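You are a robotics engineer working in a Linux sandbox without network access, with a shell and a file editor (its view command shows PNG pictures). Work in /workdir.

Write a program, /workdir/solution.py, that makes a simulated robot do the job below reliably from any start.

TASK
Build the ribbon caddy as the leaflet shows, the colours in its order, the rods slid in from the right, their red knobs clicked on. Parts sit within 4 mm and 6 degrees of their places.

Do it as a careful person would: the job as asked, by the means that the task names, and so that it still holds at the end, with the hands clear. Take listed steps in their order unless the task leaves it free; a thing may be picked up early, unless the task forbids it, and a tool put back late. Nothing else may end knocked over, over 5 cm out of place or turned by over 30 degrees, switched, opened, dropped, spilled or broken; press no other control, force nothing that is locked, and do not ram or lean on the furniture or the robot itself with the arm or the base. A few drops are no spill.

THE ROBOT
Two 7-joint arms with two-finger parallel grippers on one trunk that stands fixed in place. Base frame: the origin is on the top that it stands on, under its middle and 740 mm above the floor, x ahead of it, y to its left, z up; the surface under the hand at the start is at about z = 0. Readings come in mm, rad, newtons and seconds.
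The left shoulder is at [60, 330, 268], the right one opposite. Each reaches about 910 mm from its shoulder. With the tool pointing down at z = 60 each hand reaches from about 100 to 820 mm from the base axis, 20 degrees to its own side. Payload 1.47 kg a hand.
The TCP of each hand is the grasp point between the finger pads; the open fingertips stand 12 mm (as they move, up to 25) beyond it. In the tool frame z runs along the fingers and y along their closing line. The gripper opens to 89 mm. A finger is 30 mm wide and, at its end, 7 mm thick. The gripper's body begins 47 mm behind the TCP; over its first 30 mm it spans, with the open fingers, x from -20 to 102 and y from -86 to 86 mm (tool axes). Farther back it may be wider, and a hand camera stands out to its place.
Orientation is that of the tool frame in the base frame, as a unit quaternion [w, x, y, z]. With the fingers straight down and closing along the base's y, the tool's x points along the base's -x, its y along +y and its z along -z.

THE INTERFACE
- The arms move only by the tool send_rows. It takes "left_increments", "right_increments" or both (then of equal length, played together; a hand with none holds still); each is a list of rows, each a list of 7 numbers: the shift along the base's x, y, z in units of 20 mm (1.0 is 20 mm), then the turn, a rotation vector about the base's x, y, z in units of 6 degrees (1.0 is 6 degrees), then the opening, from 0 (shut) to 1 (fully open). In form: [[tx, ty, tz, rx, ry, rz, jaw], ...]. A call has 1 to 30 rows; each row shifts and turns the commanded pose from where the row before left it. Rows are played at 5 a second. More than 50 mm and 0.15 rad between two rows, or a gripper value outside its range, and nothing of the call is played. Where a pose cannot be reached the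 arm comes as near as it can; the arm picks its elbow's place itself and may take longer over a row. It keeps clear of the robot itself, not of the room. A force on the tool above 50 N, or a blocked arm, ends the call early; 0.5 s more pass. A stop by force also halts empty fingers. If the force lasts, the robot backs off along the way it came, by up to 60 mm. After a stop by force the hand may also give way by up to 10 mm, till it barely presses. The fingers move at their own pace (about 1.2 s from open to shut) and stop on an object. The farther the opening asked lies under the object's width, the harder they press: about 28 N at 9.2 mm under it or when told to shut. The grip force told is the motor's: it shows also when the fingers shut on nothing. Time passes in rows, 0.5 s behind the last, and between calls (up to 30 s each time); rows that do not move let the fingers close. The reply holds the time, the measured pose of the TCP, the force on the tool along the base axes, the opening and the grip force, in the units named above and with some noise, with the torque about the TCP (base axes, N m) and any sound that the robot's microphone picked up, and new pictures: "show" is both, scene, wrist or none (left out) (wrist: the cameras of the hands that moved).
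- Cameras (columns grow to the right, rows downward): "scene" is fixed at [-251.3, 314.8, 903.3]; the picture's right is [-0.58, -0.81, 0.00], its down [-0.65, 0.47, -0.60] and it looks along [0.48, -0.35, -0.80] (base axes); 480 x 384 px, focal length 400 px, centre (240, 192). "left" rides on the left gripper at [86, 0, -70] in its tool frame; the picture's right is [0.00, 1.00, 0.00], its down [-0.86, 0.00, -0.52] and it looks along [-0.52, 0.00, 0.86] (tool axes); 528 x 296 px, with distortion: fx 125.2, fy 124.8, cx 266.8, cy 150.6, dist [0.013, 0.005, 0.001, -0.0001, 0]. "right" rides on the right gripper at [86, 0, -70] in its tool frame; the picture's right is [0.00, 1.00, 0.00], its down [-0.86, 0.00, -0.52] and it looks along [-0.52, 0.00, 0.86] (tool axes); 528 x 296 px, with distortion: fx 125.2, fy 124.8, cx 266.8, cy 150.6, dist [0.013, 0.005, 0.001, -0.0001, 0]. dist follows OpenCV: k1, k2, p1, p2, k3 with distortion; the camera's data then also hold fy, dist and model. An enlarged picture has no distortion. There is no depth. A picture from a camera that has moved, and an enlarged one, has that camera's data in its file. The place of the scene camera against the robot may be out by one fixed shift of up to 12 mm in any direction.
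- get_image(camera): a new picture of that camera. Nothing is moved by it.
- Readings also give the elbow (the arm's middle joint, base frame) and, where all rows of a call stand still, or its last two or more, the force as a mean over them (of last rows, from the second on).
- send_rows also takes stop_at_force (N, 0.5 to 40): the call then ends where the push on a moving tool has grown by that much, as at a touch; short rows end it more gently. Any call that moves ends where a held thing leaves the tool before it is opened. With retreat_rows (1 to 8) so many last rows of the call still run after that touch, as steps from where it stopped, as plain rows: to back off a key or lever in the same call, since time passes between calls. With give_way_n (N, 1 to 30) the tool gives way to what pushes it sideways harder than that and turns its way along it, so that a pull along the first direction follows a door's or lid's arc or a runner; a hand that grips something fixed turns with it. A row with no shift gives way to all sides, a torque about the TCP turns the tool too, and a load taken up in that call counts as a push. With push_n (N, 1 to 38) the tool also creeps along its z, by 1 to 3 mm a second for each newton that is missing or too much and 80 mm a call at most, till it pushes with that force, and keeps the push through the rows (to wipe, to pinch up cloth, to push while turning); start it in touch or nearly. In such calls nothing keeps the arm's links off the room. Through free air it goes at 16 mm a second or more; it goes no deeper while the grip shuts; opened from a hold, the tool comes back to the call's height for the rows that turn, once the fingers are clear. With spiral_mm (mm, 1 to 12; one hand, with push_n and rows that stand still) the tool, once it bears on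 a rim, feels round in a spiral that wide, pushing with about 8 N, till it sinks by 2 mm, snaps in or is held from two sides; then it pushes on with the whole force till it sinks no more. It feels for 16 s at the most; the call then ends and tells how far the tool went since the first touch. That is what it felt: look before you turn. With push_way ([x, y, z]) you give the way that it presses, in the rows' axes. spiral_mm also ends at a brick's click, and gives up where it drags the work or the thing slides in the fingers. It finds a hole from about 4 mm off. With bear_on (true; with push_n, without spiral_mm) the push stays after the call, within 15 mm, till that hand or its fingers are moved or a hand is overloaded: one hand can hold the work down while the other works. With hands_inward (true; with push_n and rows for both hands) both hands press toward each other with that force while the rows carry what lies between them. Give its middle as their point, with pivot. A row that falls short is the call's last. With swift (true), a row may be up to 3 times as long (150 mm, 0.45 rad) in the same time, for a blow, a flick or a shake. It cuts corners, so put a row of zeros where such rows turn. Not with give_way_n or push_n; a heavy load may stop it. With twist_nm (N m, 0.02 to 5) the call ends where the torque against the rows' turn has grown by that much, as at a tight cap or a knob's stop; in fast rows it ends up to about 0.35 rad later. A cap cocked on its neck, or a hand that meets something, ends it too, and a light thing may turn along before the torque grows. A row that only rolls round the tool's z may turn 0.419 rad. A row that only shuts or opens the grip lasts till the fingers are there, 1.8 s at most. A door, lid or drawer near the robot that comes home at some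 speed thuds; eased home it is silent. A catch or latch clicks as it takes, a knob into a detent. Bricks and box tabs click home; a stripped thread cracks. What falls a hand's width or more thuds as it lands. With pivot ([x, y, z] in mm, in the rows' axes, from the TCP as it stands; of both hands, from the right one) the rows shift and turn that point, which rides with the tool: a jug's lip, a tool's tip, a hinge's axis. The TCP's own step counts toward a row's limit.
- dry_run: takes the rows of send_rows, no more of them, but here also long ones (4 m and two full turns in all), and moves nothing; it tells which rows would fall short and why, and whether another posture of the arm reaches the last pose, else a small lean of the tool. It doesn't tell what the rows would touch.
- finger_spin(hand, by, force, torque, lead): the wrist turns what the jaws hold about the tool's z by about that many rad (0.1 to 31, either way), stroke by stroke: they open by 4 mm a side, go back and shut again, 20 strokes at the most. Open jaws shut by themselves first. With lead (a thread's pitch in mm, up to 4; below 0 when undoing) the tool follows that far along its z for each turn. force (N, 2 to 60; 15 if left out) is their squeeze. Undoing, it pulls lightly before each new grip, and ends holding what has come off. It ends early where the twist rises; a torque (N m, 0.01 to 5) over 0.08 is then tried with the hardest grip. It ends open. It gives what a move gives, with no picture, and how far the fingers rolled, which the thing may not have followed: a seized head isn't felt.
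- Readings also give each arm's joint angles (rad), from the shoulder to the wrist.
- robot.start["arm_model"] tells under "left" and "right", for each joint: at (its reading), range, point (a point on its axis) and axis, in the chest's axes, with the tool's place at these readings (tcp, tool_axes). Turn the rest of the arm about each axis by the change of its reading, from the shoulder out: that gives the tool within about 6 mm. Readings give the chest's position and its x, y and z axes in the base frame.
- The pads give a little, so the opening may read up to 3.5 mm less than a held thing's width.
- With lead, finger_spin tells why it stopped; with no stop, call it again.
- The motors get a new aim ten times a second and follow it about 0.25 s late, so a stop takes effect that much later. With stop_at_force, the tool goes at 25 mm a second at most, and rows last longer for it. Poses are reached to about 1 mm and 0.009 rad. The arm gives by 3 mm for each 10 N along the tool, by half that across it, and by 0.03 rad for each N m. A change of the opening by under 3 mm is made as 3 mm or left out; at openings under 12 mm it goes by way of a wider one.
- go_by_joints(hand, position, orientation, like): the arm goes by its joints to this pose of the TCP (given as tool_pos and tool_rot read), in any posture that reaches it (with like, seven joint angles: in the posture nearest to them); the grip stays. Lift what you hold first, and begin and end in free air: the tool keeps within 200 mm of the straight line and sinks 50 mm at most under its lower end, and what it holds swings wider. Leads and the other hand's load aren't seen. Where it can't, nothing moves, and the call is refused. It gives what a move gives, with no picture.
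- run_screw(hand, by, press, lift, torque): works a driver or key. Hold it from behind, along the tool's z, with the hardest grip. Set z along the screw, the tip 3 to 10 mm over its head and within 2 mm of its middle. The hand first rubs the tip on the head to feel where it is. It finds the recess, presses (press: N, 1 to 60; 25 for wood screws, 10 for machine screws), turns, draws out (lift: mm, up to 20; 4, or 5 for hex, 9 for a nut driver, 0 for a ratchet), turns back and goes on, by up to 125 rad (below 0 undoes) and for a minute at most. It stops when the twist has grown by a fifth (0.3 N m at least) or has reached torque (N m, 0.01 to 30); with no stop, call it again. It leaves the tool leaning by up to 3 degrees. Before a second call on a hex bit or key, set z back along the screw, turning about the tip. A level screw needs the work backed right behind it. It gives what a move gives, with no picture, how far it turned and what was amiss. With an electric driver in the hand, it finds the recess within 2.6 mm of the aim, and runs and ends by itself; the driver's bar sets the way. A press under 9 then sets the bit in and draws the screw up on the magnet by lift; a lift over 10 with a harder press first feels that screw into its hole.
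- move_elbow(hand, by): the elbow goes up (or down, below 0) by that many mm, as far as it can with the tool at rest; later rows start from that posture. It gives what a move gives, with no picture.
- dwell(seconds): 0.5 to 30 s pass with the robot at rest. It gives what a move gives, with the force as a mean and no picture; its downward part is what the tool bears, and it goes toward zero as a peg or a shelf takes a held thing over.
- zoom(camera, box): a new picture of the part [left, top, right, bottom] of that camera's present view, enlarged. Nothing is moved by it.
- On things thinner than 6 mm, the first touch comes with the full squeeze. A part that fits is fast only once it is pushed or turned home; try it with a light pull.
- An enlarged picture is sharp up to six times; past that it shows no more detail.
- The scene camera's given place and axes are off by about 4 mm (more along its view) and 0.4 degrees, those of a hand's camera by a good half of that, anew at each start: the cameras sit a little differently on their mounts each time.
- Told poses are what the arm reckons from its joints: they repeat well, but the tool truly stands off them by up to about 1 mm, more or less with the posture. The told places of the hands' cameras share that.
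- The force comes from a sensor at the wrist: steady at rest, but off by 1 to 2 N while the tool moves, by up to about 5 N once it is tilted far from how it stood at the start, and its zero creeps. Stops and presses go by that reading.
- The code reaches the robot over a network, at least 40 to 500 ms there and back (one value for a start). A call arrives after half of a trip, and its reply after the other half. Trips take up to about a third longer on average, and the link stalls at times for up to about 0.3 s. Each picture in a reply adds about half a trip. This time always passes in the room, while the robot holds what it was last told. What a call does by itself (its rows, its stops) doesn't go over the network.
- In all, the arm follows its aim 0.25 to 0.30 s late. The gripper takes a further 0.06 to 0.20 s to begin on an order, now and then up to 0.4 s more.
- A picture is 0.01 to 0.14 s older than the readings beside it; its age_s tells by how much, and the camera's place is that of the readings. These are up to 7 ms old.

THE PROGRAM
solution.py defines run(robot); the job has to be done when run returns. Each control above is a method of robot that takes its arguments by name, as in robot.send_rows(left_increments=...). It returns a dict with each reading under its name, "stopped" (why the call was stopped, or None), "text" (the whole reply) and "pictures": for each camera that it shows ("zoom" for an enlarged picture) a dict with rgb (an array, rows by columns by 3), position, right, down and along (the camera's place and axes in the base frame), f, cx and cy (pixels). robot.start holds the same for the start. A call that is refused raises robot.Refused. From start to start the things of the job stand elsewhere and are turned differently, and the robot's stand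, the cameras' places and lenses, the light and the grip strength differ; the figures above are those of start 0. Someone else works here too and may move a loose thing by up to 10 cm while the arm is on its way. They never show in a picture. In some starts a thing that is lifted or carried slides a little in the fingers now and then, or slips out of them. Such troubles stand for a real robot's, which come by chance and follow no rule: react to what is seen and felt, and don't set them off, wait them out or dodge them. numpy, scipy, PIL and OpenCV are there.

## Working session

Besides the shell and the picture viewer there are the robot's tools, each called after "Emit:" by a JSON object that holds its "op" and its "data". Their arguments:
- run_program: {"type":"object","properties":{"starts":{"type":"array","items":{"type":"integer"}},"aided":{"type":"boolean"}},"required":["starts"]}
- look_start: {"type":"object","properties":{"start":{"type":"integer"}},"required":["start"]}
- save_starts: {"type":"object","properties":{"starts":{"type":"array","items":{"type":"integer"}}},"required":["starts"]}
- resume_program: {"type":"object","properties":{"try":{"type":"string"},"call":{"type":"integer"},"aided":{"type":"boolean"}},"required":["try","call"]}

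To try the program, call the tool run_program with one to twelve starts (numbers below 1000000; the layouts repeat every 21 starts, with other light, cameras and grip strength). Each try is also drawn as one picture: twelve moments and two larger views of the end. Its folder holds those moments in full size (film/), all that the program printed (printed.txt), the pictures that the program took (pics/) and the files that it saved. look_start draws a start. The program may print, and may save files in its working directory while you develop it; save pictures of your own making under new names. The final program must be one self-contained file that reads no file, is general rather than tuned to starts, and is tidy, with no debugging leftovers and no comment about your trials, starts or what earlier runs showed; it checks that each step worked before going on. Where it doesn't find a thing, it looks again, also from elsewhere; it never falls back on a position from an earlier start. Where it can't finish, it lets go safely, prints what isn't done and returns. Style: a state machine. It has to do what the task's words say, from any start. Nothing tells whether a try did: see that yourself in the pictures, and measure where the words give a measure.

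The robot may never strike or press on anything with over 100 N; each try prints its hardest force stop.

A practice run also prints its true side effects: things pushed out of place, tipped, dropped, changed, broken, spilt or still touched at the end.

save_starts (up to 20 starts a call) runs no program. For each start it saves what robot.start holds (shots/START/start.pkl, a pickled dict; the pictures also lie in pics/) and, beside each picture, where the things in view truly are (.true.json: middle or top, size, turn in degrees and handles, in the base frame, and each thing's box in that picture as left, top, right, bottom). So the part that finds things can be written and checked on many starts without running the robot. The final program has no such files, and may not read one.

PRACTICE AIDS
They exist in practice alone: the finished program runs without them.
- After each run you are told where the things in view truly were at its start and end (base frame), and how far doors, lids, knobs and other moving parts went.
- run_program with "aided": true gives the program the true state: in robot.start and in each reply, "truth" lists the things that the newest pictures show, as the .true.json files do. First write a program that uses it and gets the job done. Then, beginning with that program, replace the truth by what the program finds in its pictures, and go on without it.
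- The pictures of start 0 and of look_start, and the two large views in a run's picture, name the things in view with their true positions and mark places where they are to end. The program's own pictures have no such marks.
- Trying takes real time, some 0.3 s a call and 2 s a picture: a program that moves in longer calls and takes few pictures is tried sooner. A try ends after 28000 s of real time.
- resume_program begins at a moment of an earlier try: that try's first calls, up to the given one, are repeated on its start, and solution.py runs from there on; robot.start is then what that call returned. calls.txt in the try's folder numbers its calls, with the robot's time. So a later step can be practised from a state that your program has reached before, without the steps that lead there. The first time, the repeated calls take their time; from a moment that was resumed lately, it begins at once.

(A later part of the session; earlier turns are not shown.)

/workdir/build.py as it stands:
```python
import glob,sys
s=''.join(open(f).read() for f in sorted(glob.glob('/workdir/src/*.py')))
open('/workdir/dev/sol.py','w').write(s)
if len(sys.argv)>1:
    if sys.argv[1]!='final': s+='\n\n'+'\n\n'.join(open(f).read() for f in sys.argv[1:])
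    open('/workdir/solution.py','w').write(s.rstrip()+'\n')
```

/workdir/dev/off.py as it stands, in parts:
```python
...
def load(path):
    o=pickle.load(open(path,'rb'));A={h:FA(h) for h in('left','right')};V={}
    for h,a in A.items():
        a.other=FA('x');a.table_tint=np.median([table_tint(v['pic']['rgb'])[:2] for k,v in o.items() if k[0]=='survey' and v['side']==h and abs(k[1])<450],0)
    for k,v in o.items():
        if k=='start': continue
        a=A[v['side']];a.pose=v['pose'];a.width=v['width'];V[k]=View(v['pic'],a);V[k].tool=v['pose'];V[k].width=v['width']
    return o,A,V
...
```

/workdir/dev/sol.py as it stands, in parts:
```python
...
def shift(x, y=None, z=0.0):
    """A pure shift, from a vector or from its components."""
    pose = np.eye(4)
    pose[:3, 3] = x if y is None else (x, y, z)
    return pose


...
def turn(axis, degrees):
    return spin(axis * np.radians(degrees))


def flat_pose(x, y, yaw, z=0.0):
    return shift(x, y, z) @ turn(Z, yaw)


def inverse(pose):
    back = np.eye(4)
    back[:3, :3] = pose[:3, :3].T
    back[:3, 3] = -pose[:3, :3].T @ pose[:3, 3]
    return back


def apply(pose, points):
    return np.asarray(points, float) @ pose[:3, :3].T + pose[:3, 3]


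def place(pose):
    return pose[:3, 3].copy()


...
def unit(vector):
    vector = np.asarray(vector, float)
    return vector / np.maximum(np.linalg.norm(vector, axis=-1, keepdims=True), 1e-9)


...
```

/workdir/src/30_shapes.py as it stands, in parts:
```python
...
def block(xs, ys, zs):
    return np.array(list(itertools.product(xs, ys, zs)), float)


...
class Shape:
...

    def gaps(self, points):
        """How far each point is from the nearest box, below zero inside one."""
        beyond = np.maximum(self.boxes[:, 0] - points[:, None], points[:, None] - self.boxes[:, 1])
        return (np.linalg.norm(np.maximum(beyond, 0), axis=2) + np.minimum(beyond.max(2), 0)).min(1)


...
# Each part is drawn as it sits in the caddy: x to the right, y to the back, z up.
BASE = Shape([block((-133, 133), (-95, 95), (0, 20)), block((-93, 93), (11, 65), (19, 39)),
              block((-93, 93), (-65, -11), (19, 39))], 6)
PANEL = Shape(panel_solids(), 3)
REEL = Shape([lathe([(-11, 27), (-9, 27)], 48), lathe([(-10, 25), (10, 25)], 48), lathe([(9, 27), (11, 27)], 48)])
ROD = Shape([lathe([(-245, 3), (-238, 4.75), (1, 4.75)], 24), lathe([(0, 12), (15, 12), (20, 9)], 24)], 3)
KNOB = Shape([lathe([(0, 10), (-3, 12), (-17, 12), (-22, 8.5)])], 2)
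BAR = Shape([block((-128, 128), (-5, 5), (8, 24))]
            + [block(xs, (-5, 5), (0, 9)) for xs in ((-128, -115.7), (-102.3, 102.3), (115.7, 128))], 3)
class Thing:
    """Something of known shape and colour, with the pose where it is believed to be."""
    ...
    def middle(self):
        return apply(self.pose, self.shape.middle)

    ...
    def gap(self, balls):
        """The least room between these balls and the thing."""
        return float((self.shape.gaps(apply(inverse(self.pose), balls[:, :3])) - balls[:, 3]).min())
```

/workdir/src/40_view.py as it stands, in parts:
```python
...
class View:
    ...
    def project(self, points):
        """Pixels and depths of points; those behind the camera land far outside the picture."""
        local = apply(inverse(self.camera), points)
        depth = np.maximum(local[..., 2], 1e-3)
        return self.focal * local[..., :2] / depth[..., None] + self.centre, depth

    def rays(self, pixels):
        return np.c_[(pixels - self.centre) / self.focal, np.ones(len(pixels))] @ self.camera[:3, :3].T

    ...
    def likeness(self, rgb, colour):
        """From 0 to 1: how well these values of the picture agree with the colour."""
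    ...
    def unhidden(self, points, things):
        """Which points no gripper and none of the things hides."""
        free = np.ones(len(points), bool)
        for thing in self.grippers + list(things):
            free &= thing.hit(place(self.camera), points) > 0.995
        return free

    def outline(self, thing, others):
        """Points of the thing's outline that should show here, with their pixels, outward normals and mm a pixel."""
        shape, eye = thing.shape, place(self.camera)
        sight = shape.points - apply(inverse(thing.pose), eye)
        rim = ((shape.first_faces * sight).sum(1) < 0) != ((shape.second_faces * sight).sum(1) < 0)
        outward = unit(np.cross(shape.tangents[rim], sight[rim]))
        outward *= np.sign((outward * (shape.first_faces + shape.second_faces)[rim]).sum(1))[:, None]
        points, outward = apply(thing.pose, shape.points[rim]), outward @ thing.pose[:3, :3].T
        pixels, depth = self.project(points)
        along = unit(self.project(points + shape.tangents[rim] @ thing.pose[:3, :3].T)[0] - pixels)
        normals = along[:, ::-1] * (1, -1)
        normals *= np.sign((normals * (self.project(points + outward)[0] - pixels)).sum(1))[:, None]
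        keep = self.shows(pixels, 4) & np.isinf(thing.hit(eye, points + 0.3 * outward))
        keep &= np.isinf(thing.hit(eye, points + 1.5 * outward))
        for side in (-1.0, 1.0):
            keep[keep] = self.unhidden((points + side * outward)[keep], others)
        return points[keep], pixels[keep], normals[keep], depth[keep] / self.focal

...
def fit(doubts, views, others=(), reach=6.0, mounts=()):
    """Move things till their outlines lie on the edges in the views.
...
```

```bash
cd /workdir; python3 - <<'E'
s=open('src/30_shapes.py').read()
s=s.replace("(-95, 95), (0, 20)), block((-93, 93), (11, 65), (19, 39))","(-95, 95), (3.5, 23.5)), block((-93, 93), (11, 65), (23, 40))").replace("(-65, -11), (19, 39)","(-65, -11), (23, 40)")
s=s.replace('''    def gaps(self, points):''','''    def holds(self, points):
        """Which points lie inside the shape."""
        return np.any([(points @ planes[:, :3].T + planes[:, 3] <= 0).all(-1) for planes in self.planes], axis=0)

    def gaps(self, points):''')
open('src/30_shapes.py','w').write(s)
s=open('src/40_view.py').read()
s=s.replace('''    def outline(self, thing, others):''','''    def open_pixels(self):
        """1 where the picture shows the room and 0 where it shows a gripper."""
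        height, width = self.rgb.shape[:2]
        pixels = np.mgrid[2:height:4, 2:width:4][::-1].transpose(1, 2, 0)
        free = self.unhidden(place(self.camera) + 1000 * self.rays(pixels.reshape(-1, 2)), ())
        return cv2.resize(free.reshape(pixels.shape[:2]).astype(np.float32), (width, height))

    def outline(self, thing, others):''')
open('src/40_view.py','w').write(s)
E
cat > src/45_find.py <<'E'
# ---------------------------------------------------------------------------
# Finding things on the table
# ---------------------------------------------------------------------------

ON_A_LEVEL = (6, 6, 0.5, 0, 0, 6)


def level_doubt(pose, doubt=ON_A_LEVEL):
    """A doubt given along and about the room's axes, for the axes of a thing that rests on one of its sides."""
    upright = np.abs(pose[2, :3]) > 0.7
    return np.r_[np.where(upright, doubt[2], doubt[0]), np.where(upright, doubt[5], doubt[3])]


class Chart:
    """A map of part of the table as from above, merged from several views."""

    CELL = 2.0

    def __init__(self, views, low, high):
        self.views = views
        self.grid = np.mgrid[low[0]:high[0]:self.CELL, low[1]:high[1]:self.CELL, 0:1][..., 0].transpose(1, 2, 0)
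        self.open = [view.open_pixels() for view in views]
        self.allowed = np.ones(self.grid.shape[:2], bool)

    def layer(self, colour, height):
        """How much each cell looks like the colour, were it at this height."""
        points = self.grid + height * Z
        total, weights = np.zeros(points.shape[:2]), np.full(points.shape[:2], 1e-4)
        for view, open_pixels in zip(self.views, self.open):
            pixels = np.clip(view.project(points)[0], -10, 2000).astype(np.float32)
            weight = cv2.remap(open_pixels, pixels, None, cv2.INTER_NEAREST)
            weight = weight * unit(points - place(view.camera))[..., 2] ** 4
            like = view.likeness(view.smooth, colour).astype(np.float32)
            total += weight * cv2.remap(like, pixels, None, cv2.INTER_LINEAR, borderMode=cv2.BORDER_REPLICATE)
            weights += weight
        return (total / weights).astype(np.float32)

    def rule_out(self, thing, margin):
        """Take the cells under and around a thing out of later searches."""
        points = apply(inverse(thing.pose), self.grid.reshape(-1, 3) + thing.middle()[2] * Z)
        beyond = np.maximum(thing.shape.low - points, points - thing.shape.high).max(1)
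        self.allowed &= beyond.reshape(self.allowed.shape) > margin

    def spots(self, shape, colour, stance, height, count):
        """The poses, best first, where a slice through the shape in this stance best matches the colour."""
        layer = self.layer(colour, height)
        centred = shift(-apply(stance, shape.middle) * (1, 1, 0)) @ stance
        half = int(shape.radius / self.CELL) + 8
        cells = np.mgrid[-half:half + 1, -half:half + 1, 0:1][..., 0].transpose(1, 2, 0) * self.CELL + height * Z
        inside = shape.holds(apply(inverse(centred), cells))
        away = ndimage.distance_transform_edt(~inside) * self.CELL
        ring = (away > 5) & (away < 13)
        stencil = (inside / inside.sum() - 0.8 * ring / ring.sum()).astype(np.float32)
        best, best_yaw = np.zeros_like(layer), np.zeros_like(layer)
        for yaw in np.arange(0, 180, np.clip(300 / shape.radius, 2.5, 15)):
            turned = cv2.warpAffine(stencil, cv2.getRotationMatrix2D((half, half), yaw, 1), stencil.shape)
            score = cv2.filter2D(layer, -1, turned, borderType=cv2.BORDER_CONSTANT)
            best_yaw[score > best] = yaw
            best = np.maximum(best, score)
        best *= self.allowed
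        spots = []
        while len(spots) < count and best.max() > 0.15:
            cell = np.unravel_index(best.argmax(), best.shape)
            level = flat_pose(*self.grid[cell][:2], best_yaw[cell])
            spots.append((float(best[cell]), [level @ centred, level @ turn(Z, 180) @ centred]))
            extent = np.abs(cells[inside][:, :2]).max(0) + 8
            best[(np.abs(apply(inverse(level), self.grid)[..., :2]) < extent).all(-1)] = 0
        return spots

    def find(self, shape, colour, stance, height, count, others=()):
        """Up to count things of this shape and colour, each with its merit, best first."""
        found = []
        for score, poses in self.spots(shape, colour, stance, height, count + 2):
            for pose in poses:
                thing = Thing(colour, shape, colour, pose)
                share = fit({thing: level_doubt(pose)}, self.views, others, reach=8)[thing]
                if share > 0.45:
                    found.append((score * share, thing))
        distinct = []
        for merit, thing in sorted(found, key=lambda entry: -entry[0]):
            if all(other.gap(np.r_[thing.middle(), 0][None]) > 4 for _, other in distinct):
                distinct.append((merit, thing))
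        return distinct[:count]


E
python3 build.py; cat > /tmp/t.py <<'E'
import sys; sys.path.insert(0,'dev')
from off import *
ims=[]
names='red orange yellow green teal blue purple pink white black'.split()
for s in (0,1,2,4,5,6,7,8,9):
    o,A,V=load(f'runs/007_start{s}/out.pkl');t0=time.time()
    T=o['start']['truth']
    sv=[v for k,v in V.items() if k[0]=='survey']
    ch=Chart(sv,(-70,-780),(700,800))
    (m,base),=ch.find(BASE,'oak',np.eye(4),22,1)
    fit({base:(5,5,0,0,0,3)},[v for k,v in V.items() if k[0] in ('cal','survey')],reach=8,mounts=list(A.values()))
    tb=ch.layer('table',0)>0.5; ys=ch.grid[0,:,1][tb.mean(0)>0.25]
    ch.allowed&=(ch.grid[...,1]>ys.min())&(ch.grid[...,1]<ys.max())
    for c in((60,330),(60,-330),(0,0)): ch.allowed&=np.linalg.norm(ch.grid[...,:2]-c,axis=2)>70
    ch.allowed&=~((ch.grid[...,0]>520)&(np.abs(ch.grid[...,1]-(ys.min()+ys.max())/2)<230))
    r=['base %.2f'%m,(ys.min(),ys.max())];al=[base];ch.rule_out(base,5)
    for n,sh,col,st,h,c in [('panel',PANEL,'cream',shift(0,0,6),62,2),('rod',ROD,'beech',shift(0,0,17),17,2),('bar',BAR,'walnut',np.eye(4),18,2)]+[('satin',REEL,c,shift(0,0,31),44,1) for c in names]+[('knob',KNOB,'red',turn(Y,90),13,2)]:
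        f=ch.find(sh,col,st,h,c+1,al)
        e=[min([np.linalg.norm(np.array(t['centre'])-p.middle()) for t in T if n in t['name']]+[99]) for _,p in f[:c]]
        r.append('%s %s e%.1f'%(col,'/'.join('%.2f'%x for x,_ in f),min(e+[99]) if n=='rod' else max(e+[0])))
        for _,p in f[:c]: al.append(p);ch.rule_out(p,5)
    print(s,*r,'%.0fs'%(time.time()-t0))
E
python3 /tmp/t.py
```

```text
0 base 0.85 (np.float64(-718.0), np.float64(478.0)) cream 0.74 e1.0 beech 0.78/0.78/0.20 e0.4 walnut 0.88/0.87/0.35 e0.5 red 0.70 e1.5 orange 0.38 e0.6 yellow 0.69 e0.1 green 0.66 e0.6 teal 0.67 e0.4 blue 0.63 e0.7 purple 0.58 e0.7 pink 0.70 e0.8 white 0.78 e0.8 black 0.44/0.33 e0.9 red 0.85/0.83/0.28 e99.0 26s
1 base 0.80 (np.float64(-618.0), np.float64(580.0)) cream  e0.0 beech 0.81/0.79 e0.5 walnut 0.93/0.88/0.27 e0.5 red 0.79 e0.5 orange 0.54 e0.3 yellow 0.76 e0.5 green 0.61 e0.3 teal 0.76 e0.9 blue 0.71 e0.4 purple 0.78 e0.8 pink 0.75 e0.9 white 0.69/0.35 e0.2 black 0.62/0.33 e0.7 red 0.83/0.75 e99.0 26s
2 base 0.84 (np.float64(-418.0), np.float64(780.0)) cream  e0.0 beech 0.81/0.80 e1.5 walnut 0.89/0.70/0.43 e1.2 red 0.77 e1.7 orange 0.59 e0.5 yellow 0.74 e0.6 green 0.68 e0.7 teal 0.72 e0.3 blue 0.82 e0.4 purple 0.80 e0.8 pink 0.82 e0.7 white 0.76 e1.3 black 0.73/0.36 e0.2 red 0.82/0.71 e99.0 26s
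4 base 0.83 (np.float64(-718.0), np.float64(480.0)) cream 0.76 e1.5 beech 0.81/0.80 e1.0 walnut 0.88/0.87/0.28 e0.9 red 0.79 e0.4 orange  e0.0 yellow 0.69 e0.8 green 0.67 e0.7 teal 0.75 e0.3 blue 0.59 e1.3 purple 0.75 e0.1 pink 0.78 e0.3 white 0.76 e0.2 black 0.51/0.32 e1.3 red 0.87/0.82 e99.0 27s
5 base 0.85 (np.float64(-518.0), np.float64(678.0)) cream  e0.0 beech 0.77/0.77/0.18 e1.1 walnut 0.87/0.83/0.39 e0.9 red 0.77 e0.6 orange  e0.0 yellow 0.75 e0.6 green 0.64 e0.3 teal 0.72 e0.8 blue 0.70 e0.6 purple 0.65 e1.0 pink 0.81 e0.6 white 0.82 e0.5 black 0.69 e0.6 red 0.89/0.88 e99.0 25s
6 base 0.90 (np.float64(-618.0), np.float64(580.0)) cream  e0.0 beech 0.80/0.78 e1.1 walnut 0.84/0.84/0.20 e2.0 red 0.70 e0.8 orange 0.63 e0.5 yellow 0.65 e0.3 green 0.76 e0.4 teal 0.72 e0.6 blue 0.69 e0.6 purple 0.77 e1.8 pink 0.71 e0.5 white 0.72 e0.7 black 0.66 e0.9 red 0.84/0.84 e99.0 25s
7 base 0.55 (np.float64(-718.0), np.float64(478.0)) cream 0.60 e0.6 beech 0.85/0.84/0.19 e0.7 walnut 0.93/0.88/0.23 e0.8 red 0.68 e1.6 orange 0.50 e2.0 yellow 0.67 e0.3 green 0.57 e0.7 teal 0.71 e0.5 blue 0.57 e0.5 purple 0.52 e0.8 pink 0.64 e0.7 white 0.77 e0.7 black 0.53/0.36 e0.4 red 0.89/0.77 e99.0 26s
8 base 0.87 (np.float64(-518.0), np.float64(678.0)) cream  e0.0 beech 0.79/0.77 e0.9 walnut 0.88/0.67/0.36 e0.9 red 0.65 e0.6 orange 0.60 e0.3 yellow 0.83 e0.5 green 0.75 e0.4 teal 0.64 e0.2 blue 0.72 e0.5 purple 0.63/0.12 e0.2 pink 0.73 e0.6 white 0.76/0.36 e0.9 black 0.52 e0.4 red 0.90/0.89 e99.0 26s
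9 base 0.64 (np.float64(-718.0), np.float64(478.0)) cream 0.40 e25.0 beech 0.81/0.81 e1.4 walnut 0.88/0.70/0.28 e0.6 red 0.63 e1.6 orange 0.45 e1.3 yellow 0.64 e0.7 green 0.62 e0.6 teal 0.68 e0.4 blue 0.58 e0.2 purple 0.59 e1.2 pink 0.74 e0.7 white 0.78 e0.8 black 0.56/0.35 e0.9 red 0.89/0.86/0.25 e99.0 25s
```

```bash
cd /workdir && ls -la . src dev runs | head -100 && cat build.py
```

```text
.:
total 60
drwxr-xr-x  8 agent agent  4096 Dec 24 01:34 .
drwxr-xr-x 22 root  root   4096 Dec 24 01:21 ..
-rw-r--r--  1 agent agent   300 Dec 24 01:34 build.py
drwxr-xr-x  2 agent agent  4096 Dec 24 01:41 dev
-rw-r--r--  1 agent agent   649 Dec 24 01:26 mont.py
drwxr-xr-x  2 agent agent  4096 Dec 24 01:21 pics
drwxr-xr-x 17 agent agent  4096 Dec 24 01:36 runs
drwxr-xr-x 22 agent agent  4096 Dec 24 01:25 shots
-rw-r--r--  1 agent agent 15404 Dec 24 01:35 solution.py
drwxr-xr-x  2 agent agent  4096 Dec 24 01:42 src
drwxr-xr-x  3 agent agent  4096 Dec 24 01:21 start0

dev:
total 64
drwxr-xr-x 2 agent agent  4096 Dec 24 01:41 .
drwxr-xr-x 8 agent agent  4096 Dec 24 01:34 ..
-rw-r--r-- 1 agent agent  2000 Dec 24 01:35 collect.py
-rw-r--r-- 1 agent agent  1198 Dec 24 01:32 kin0.py
-rw-r--r-- 1 agent agent  2190 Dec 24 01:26 lib0.py
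-rw-r--r-- 1 agent agent  1274 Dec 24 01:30 meas.py
-rw-r--r-- 1 agent agent  1571 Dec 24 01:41 off.py
-rw-r--r-- 1 agent agent 35438 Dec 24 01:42 sol.py

runs:
total 68
drwxr-xr-x 17 agent agent 4096 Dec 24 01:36 .
drwxr-xr-x  8 agent agent 4096 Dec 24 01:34 ..
drwxr-xr-x  4 agent agent 4096 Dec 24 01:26 002_start2
drwxr-xr-x  4 agent agent 4096 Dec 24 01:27 003_start13
drwxr-xr-x  3 agent agent 4096 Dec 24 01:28 004_start14
drwxr-xr-x  4 agent agent 4096 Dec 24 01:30 005_start13
drwxr-xr-x  4 agent agent 4096 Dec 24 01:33 006_start13
drwxr-xr-x  4 agent agent 4096 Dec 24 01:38 007_start0
drwxr-xr-x  4 agent agent 4096 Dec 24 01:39 007_start1
drwxr-xr-x  4 agent agent 4096 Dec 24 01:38 007_start2
drwxr-xr-x  4 agent agent 4096 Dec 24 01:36 007_start3
drwxr-xr-x  4 agent agent 4096 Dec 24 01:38 007_start4
drwxr-xr-x  4 agent agent 4096 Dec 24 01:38 007_start5
drwxr-xr-x  4 agent agent 4096 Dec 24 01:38 007_start6
drwxr-xr-x  4 agent agent 4096 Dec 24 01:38 007_start7
drwxr-xr-x  4 agent agent 4096 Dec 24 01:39 007_start8
drwxr-xr-x  4 agent agent 4096 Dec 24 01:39 007_start9

src:
total 56
drwxr-xr-x 2 agent agent  4096 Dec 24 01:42 .
drwxr-xr-x 8 agent agent  4096 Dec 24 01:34 ..
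-rw-r--r-- 1 agent agent  2088 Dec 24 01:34 10_geom.py
-rw-r--r-- 1 agent agent  5958 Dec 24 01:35 20_kin.py
-rw-r--r-- 1 agent agent  6183 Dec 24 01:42 30_shapes.py
-rw-r--r-- 1 agent agent 11678 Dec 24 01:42 40_view.py
-rw-r--r-- 1 agent agent  4529 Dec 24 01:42 45_find.py
-rw-r--r-- 1 agent agent  5002 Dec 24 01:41 50_arm.py
import glob,sys
s=''.join(open(f).read() for f in sorted(glob.glob('/workdir/src/*.py')))
open('/workdir/dev/sol.py','w').write(s)
if len(sys.argv)>1:
    if sys.argv[1]!='final': s+='\n\n'+'\n\n'.join(open(f).read() for f in sys.argv[1:])
    open('/workdir/solution.py','w').write(s.rstrip()+'\n')
```

```bash
cd /workdir && cat src/10_geom.py src/20_kin.py src/30_shapes.py
```

```text
import itertools
import re

import cv2
import numpy as np
from scipy import ndimage
from scipy.optimize import linear_sum_assignment
from scipy.spatial import ConvexHull
from scipy.spatial.transform import Rotation

# ---------------------------------------------------------------------------
# Poses: 4 x 4 matrices, in mm; angles in degrees unless they are joint angles
# ---------------------------------------------------------------------------

X, Y, Z = np.eye(3)


def shift(x, y=None, z=0.0):
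    """A pure shift, from a vector or from its components."""
    pose = np.eye(4)
    pose[:3, 3] = x if y is None else (x, y, z)
    return pose


def spin(rotvec):
    """A pure turn, from a rotation vector in rad."""
    pose = np.eye(4)
    pose[:3, :3] = cv2.Rodrigues(np.asarray(rotvec, float))[0]
    return pose


def turn(axis, degrees):
    return spin(axis * np.radians(degrees))


def flat_pose(x, y, yaw, z=0.0):
    return shift(x, y, z) @ turn(Z, yaw)


def inverse(pose):
    back = np.eye(4)
    back[:3, :3] = pose[:3, :3].T
    back[:3, 3] = -pose[:3, :3].T @ pose[:3, 3]
    return back


def apply(pose, points):
    return np.asarray(points, float) @ pose[:3, :3].T + pose[:3, 3]


def place(pose):
    return pose[:3, 3].copy()


def rotvec_between(start, end):
    """The turn from one pose to another, about the base axes, in rad."""
    return Rotation.from_matrix(end[:3, :3] @ start[:3, :3].T).as_rotvec()


def angle_between(start, end):
    return np.degrees(np.linalg.norm(rotvec_between(start, end)))


def distance(start, end):
    return np.linalg.norm(end[:3, 3] - start[:3, 3])


def heading(vector):
    return np.degrees(np.arctan2(vector[1], vector[0]))


def wrap(degrees, period=360.0):
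    return (degrees + period / 2) % period - period / 2


def unit(vector):
    vector = np.asarray(vector, float)
    return vector / np.maximum(np.linalg.norm(vector, axis=-1, keepdims=True), 1e-9)


def tool_down(x, y, z, yaw):
    """The fingers straight down, with the camera's side towards yaw."""
    return flat_pose(x, y, yaw, z) @ turn(X, 180)


# ---------------------------------------------------------------------------
# The shape and the kinematics of an arm
# ---------------------------------------------------------------------------

FULL_OPENING = 88.9


def fingertip(width):
    """How far the fingertips stand beyond the TCP at this opening."""
    return float(np.interp(width, [0, 15, 29, 45, 59, 75, 89], [24.2, 24.8, 24.6, 23.3, 21.0, 17.0, 11.7]))


def ball_row(start, end, radius, count):
    """Balls (x, y, z, radius) evenly along a line."""
    return np.c_[np.linspace(start, end, count), np.full(count, float(radius))]


def hand_balls(width):
    """The gripper and its camera as balls in the tool frame."""
    tip = fingertip(width)
    rows = [ball_row((3, -30, -71), (3, 30, -71), 27, 3), ball_row((0, -18, -108), (0, 18, -108), 36, 2),
            ball_row((0, 0, -150), (0, 0, -258), 44, 4), [(94, 0, -85, 23), (60, 0, -110, 14), (-42, 0, -102, 27)]]
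    for side in (-1, 1):
        y = side * (width / 2 + 6.5)
        rows += [ball_row((x, y, tip - 6.5), (x, y, tip - 42), 6.5, 5) for x in (-9, 0, 9)]
        rows.append(ball_row((0, y + side * 9, tip - 50), (0, side * (44 + 0.37 * width), tip - 72), 11, 3))
    return np.vstack(rows)


def moved_balls(pose, balls):
    return np.c_[apply(pose, balls[:, :3]), balls[:, 3]]


def ball_gap(first, second):
    """The least room between two sets of balls."""
    apart = np.linalg.norm(first[:, None, :3] - second[None, :, :3], axis=2)
    return float((apart - first[:, None, 3] - second[None, :, 3]).min())


# The right arm's links with all joints at zero, from its shoulder: {joints before it: balls}. The left is its mirror.
LINK_BALLS = {
    0: np.vstack([ball_row((0, 0, -240), (0, 0, 0), 50, 8), [(0, 0, -285, 70), (-70, 0, -235, 28)]]),
    1: ball_row((0, 35, 0), (0, 70, 0), 52, 2),
    2: np.vstack([ball_row((0, 80, 45), (0, 60, 115), 52, 3), ball_row((0, 15, 130), (0, 0, 200), 52, 3)]),
    3: np.vstack([ball_row((10, 0, 235), (52, 0, 293), 50, 3), ball_row((52, -35, 293), (52, -68, 293), 48, 2)]),
    4: np.vstack([ball_row((35, -75, 325), (-15, -40, 390), 48, 3), ball_row((-25, -10, 410), (-25, 0, 480), 45, 3)]),
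    5: np.vstack([ball_row((-25, -15, 520), (-25, -65, 635), 42, 4), [(-25, 0, 635, 44)]]),
    6: np.array([(-63.0, 0, 635, 46)]),
}
POST_BALLS = np.vstack([ball_row((0, 0, 20), (0, 0, 60), 48, 2), ball_row((50, 0, 92), (-75, 0, 92), 30, 5),
                        ball_row((-8, 0, 120), (-140, 0, 800), 26, 24)])


class Kinematics:
    """Where an arm's links are at given joint angles, and which angles reach a pose."""

    WRIST_SEEDS = ((0.0, 1.2), (1.3, 1.0), (-1.3, 1.0), (0.0, -0.7))

    def __init__(self, model, chest):
        self.zero = np.array(model["at"])
        self.limits = np.array(model["range"])
        self.points = np.array(model["point"]) + chest
        self.axes = unit(model["axis"])
        self.shoulder = self.points[0]
        self.tool = shift(np.array(model["tcp"]) + chest)
        self.tool[:3, :3] = Rotation.from_matrix(np.array(model["tool_axes"]).T).as_matrix()
        upright = self.frames(np.zeros(7))
        mirror = np.array([1, np.sign(self.axes[0, 2]), 1, 1])
        self.links = {joint: moved_balls(inverse(upright[joint]) @ shift(self.shoulder), balls * mirror)
                      for joint, balls in LINK_BALLS.items()}

    def frames(self, joints):
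        """How each link has moved from the model's posture, from the foot to the hand."""
        frames = [np.eye(4)]
        for point, axis, angle in zip(self.points, self.axes, joints - self.zero):
            step = spin(axis * angle)
            step[:3, 3] = point - step[:3, :3] @ point
            frames.append(frames[-1] @ step)
        return frames

    def tool_pose(self, joints):
        return self.frames(joints)[7] @ self.tool

    def balls(self, joints):
        """The balls of each link, and the tool's pose."""
        frames = self.frames(joints)
        return [moved_balls(frames[joint], balls) for joint, balls in self.links.items()], frames[7] @ self.tool

    def postures(self, pose, swivel=0.0):
        """Joint angles that reach the pose well within their limits, with the third joint at swivel."""
        wrist = apply(pose, (0, 0, -247)) - self.shoulder
        if np.linalg.norm(wrist) > 720:
            return
        found = []
        for roll, pitch in self.WRIST_SEEDS:
            joints = np.array([np.radians(heading(wrist)) * self.axes[0, 2], 0, swivel, 2.0, roll, pitch, 0])
            joints = self._converge(joints, pose)
            if joints is None or any(np.abs(joints - other).max() < 0.1 for other in found):
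                continue
            found.append(joints)
            slack = np.minimum(joints - self.limits[:, 0], self.limits[:, 1] - joints)
            if slack.min() > 0.06 and joints[3] > 0.65:
                yield joints

    def _converge(self, joints, pose):
        frames = self.frames(joints)
        across, wanted = (frames[7] @ self.tool)[:3, 1], pose[:3, 1]
        joints[6] = np.arctan2(np.cross(across, wanted) @ frames[6][:3, :3] @ self.axes[6], across @ wanted)
        for _ in range(30):
            frames = np.array(self.frames(joints))
            tool = frames[7] @ self.tool
            error = np.r_[(place(pose) - place(tool)) / 300, rotvec_between(tool, pose)]
            if np.abs(error).max() < 5e-4:
                joints[::2] = wrap(joints[::2], 2 * np.pi)
                return joints
            axes = np.einsum("nij,nj->ni", frames[:7, :3, :3], self.axes)
            points = np.einsum("nij,nj->ni", frames[:7, :3, :3], self.points) + frames[:7, :3, 3]
            jacobian = np.c_[np.cross(axes, place(tool) - points) / 300, axes].T
            jacobian[:, 2] = 0
            step = jacobian.T @ np.linalg.solve(jacobian @ jacobian.T + 1e-4 * np.eye(6), error)
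            joints = joints + step * min(1.0, 0.5 / np.abs(step).max())
        return None


# ---------------------------------------------------------------------------
# Shapes: unions of convex solids
# ---------------------------------------------------------------------------

def block(xs, ys, zs):
    return np.array(list(itertools.product(xs, ys, zs)), float)


def plate(outline, half):
    """A convex outline of (y, z) points, given thickness along x."""
    return np.array([(x, y, z) for y, z in outline for x in (-half, half)], float)


def lathe(profile, sides=32):
    """A convex profile of (x, radius) points, turned about x."""
    angles = np.linspace(0, 2 * np.pi, sides, endpoint=False)
    return np.array([(x, radius * np.cos(a), radius * np.sin(a)) for x, radius in profile for a in angles])


class Shape:
    """Convex solids, with points along their edges for fitting and boxes for keeping clear."""

    def __init__(self, solids, spacing=4.0):
        self.corners = np.vstack(solids)
        self.low, self.high = self.corners.min(0), self.corners.max(0)
        self.middle = (self.low + self.high) / 2
        self.radius = np.linalg.norm(self.corners - self.middle, axis=1).max()
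        self.boxes = np.array([(solid.min(0), solid.max(0)) for solid in solids])
        self.planes, edges = [], []
        for solid in solids:
            hull = ConvexHull(solid)
            self.planes.append(np.unique(hull.equations.round(6), axis=0))
            edges += self._edge_points(hull, spacing)
        self.points, self.tangents, self.first_faces, self.second_faces = np.array(edges).transpose(1, 0, 2)

    @staticmethod
    def _edge_points(hull, spacing):
        edges = []
        for face, neighbours in enumerate(hull.neighbors):
            for corner, neighbour in enumerate(neighbours):
                normals = hull.equations[[face, neighbour], :3]
                if face < neighbour and normals[0] @ normals[1] < 0.99999:
                    start, end = hull.points[np.delete(hull.simplices[face], corner)]
                    count = max(1, round(np.linalg.norm(end - start) / spacing))
                    edges += [(start + (end - start) * (k + 0.5) / count, unit(end - start), *normals)
                              for k in range(count)]
        return edges

    def hit(self, eye, points):
        """At what share of the way from the eye to each point the line of sight enters the shape, or infinity."""
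        rays = points - eye
        share = np.full(len(points), np.inf)
        near = np.linalg.norm(np.cross(unit(rays), self.middle - eye), axis=1) < self.radius
        for planes in self.planes if near.any() else ():
            slope = rays[near] @ planes[:, :3].T + 1e-12
            cross = -(planes[:, :3] @ eye + planes[:, 3]) / slope
            enter, leave = np.where(slope < 0, cross, 0).max(1), np.where(slope > 0, cross, np.inf).min(1)
            share[near] = np.minimum(share[near], np.where(enter < leave, enter, np.inf))
        return share

    def holds(self, points):
        """Which points lie inside the shape."""
        return np.any([(points @ planes[:, :3].T + planes[:, 3] <= 0).all(-1) for planes in self.planes], axis=0)

    def gaps(self, points):
        """How far each point is from the nearest box, below zero inside one."""
        beyond = np.maximum(self.boxes[:, 0] - points[:, None], points[:, None] - self.boxes[:, 1])
        return (np.linalg.norm(np.maximum(beyond, 0), axis=2) + np.minimum(beyond.max(2), 0)).min(1)


def gripper_shape(width):
    """What the gripper hides from a camera, a little enlarged, in the tool frame."""
    tip, inner = fingertip(width), width / 2 - 1.5
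    solids = [np.vstack([block((-24, 33), (-54, 54), (-46,)), block((-45, 45), (-54, 54), (-290,))])]
    for side in (-1, 1):
        solids += [block((-18, 18), (side * inner, side * (inner + 10)), (tip + 1.5, tip - 42)),
                   block((-13, 13), (side * inner, side * (inner + 17)), (tip - 7, tip - 42)),
                   np.vstack([block((-18, 18), (side * inner, side * (inner + 20)), (tip - 39,)),
                              block((-18, 18), (side * 5, side * (58 + 0.37 * width)), (tip - 70,))])]
    return Shape(solids + [block((74, 114), (-18, 18), (-105, -82))], 500)


def panel_solids():
    arch = [(68.6, 30), (66.5, 41), (62, 55), (48, 66), (24, 68)]
    solids = [plate([(side * y, z) for y, z in arch for side in (-1, 1)], 6),
              plate([(side * y, z) for y, z in ((72.5, 0), (74, 1.5), (74, 29.5), (72.5, 31)) for side in (-1, 1)], 6)]
    for side in (-1, 1):
        solids += [block((-6, 6), (side * 70, side * 94), (12, 23)),
                   plate([(side * y, z) for y, z in ((85, 20), (85, 29.5), (86.5, 31), (94, 31), (94, 20))], 6)]
    return solids


# Each part is drawn as it sits in the caddy: x to the right, y to the back, z up.
BASE = Shape([block((-133, 133), (-95, 95), (3.5, 23.5)), block((-93, 93), (11, 65), (23, 40)),
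              block((-93, 93), (-65, -11), (23, 40))], 6)
PANEL = Shape(panel_solids(), 3)
REEL = Shape([lathe([(-11, 27), (-9, 27)], 48), lathe([(-10, 25), (10, 25)], 48), lathe([(9, 27), (11, 27)], 48)])
ROD = Shape([lathe([(-245, 3), (-238, 4.75), (1, 4.75)], 24), lathe([(0, 12), (15, 12), (20, 9)], 24)], 3)
KNOB = Shape([lathe([(0, 10), (-3, 12), (-17, 12), (-22, 8.5)])], 2)
BAR = Shape([block((-128, 128), (-5, 5), (8, 24))]
            + [block(xs, (-5, 5), (0, 9)) for xs in ((-128, -115.7), (-102.3, 102.3), (115.7, 128))], 3)


class Thing:
    """Something of known shape and colour, with the pose where it is believed to be."""

    def __init__(self, name, shape, colour=None, pose=None):
        self.name, self.shape, self.colour, self.pose = name, shape, colour, pose

    def corners(self):
        return apply(self.pose, block(*zip(self.shape.low, self.shape.high)))

    def middle(self):
        return apply(self.pose, self.shape.middle)

    def hit(self, eye, points):
        back = inverse(self.pose)
        return self.shape.hit(apply(back, eye), apply(back, points))

    def gap(self, balls):
        """The least room between these balls and the thing."""
        return float((self.shape.gaps(apply(inverse(self.pose), balls[:, :3])) - balls[:, 3]).min())
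```

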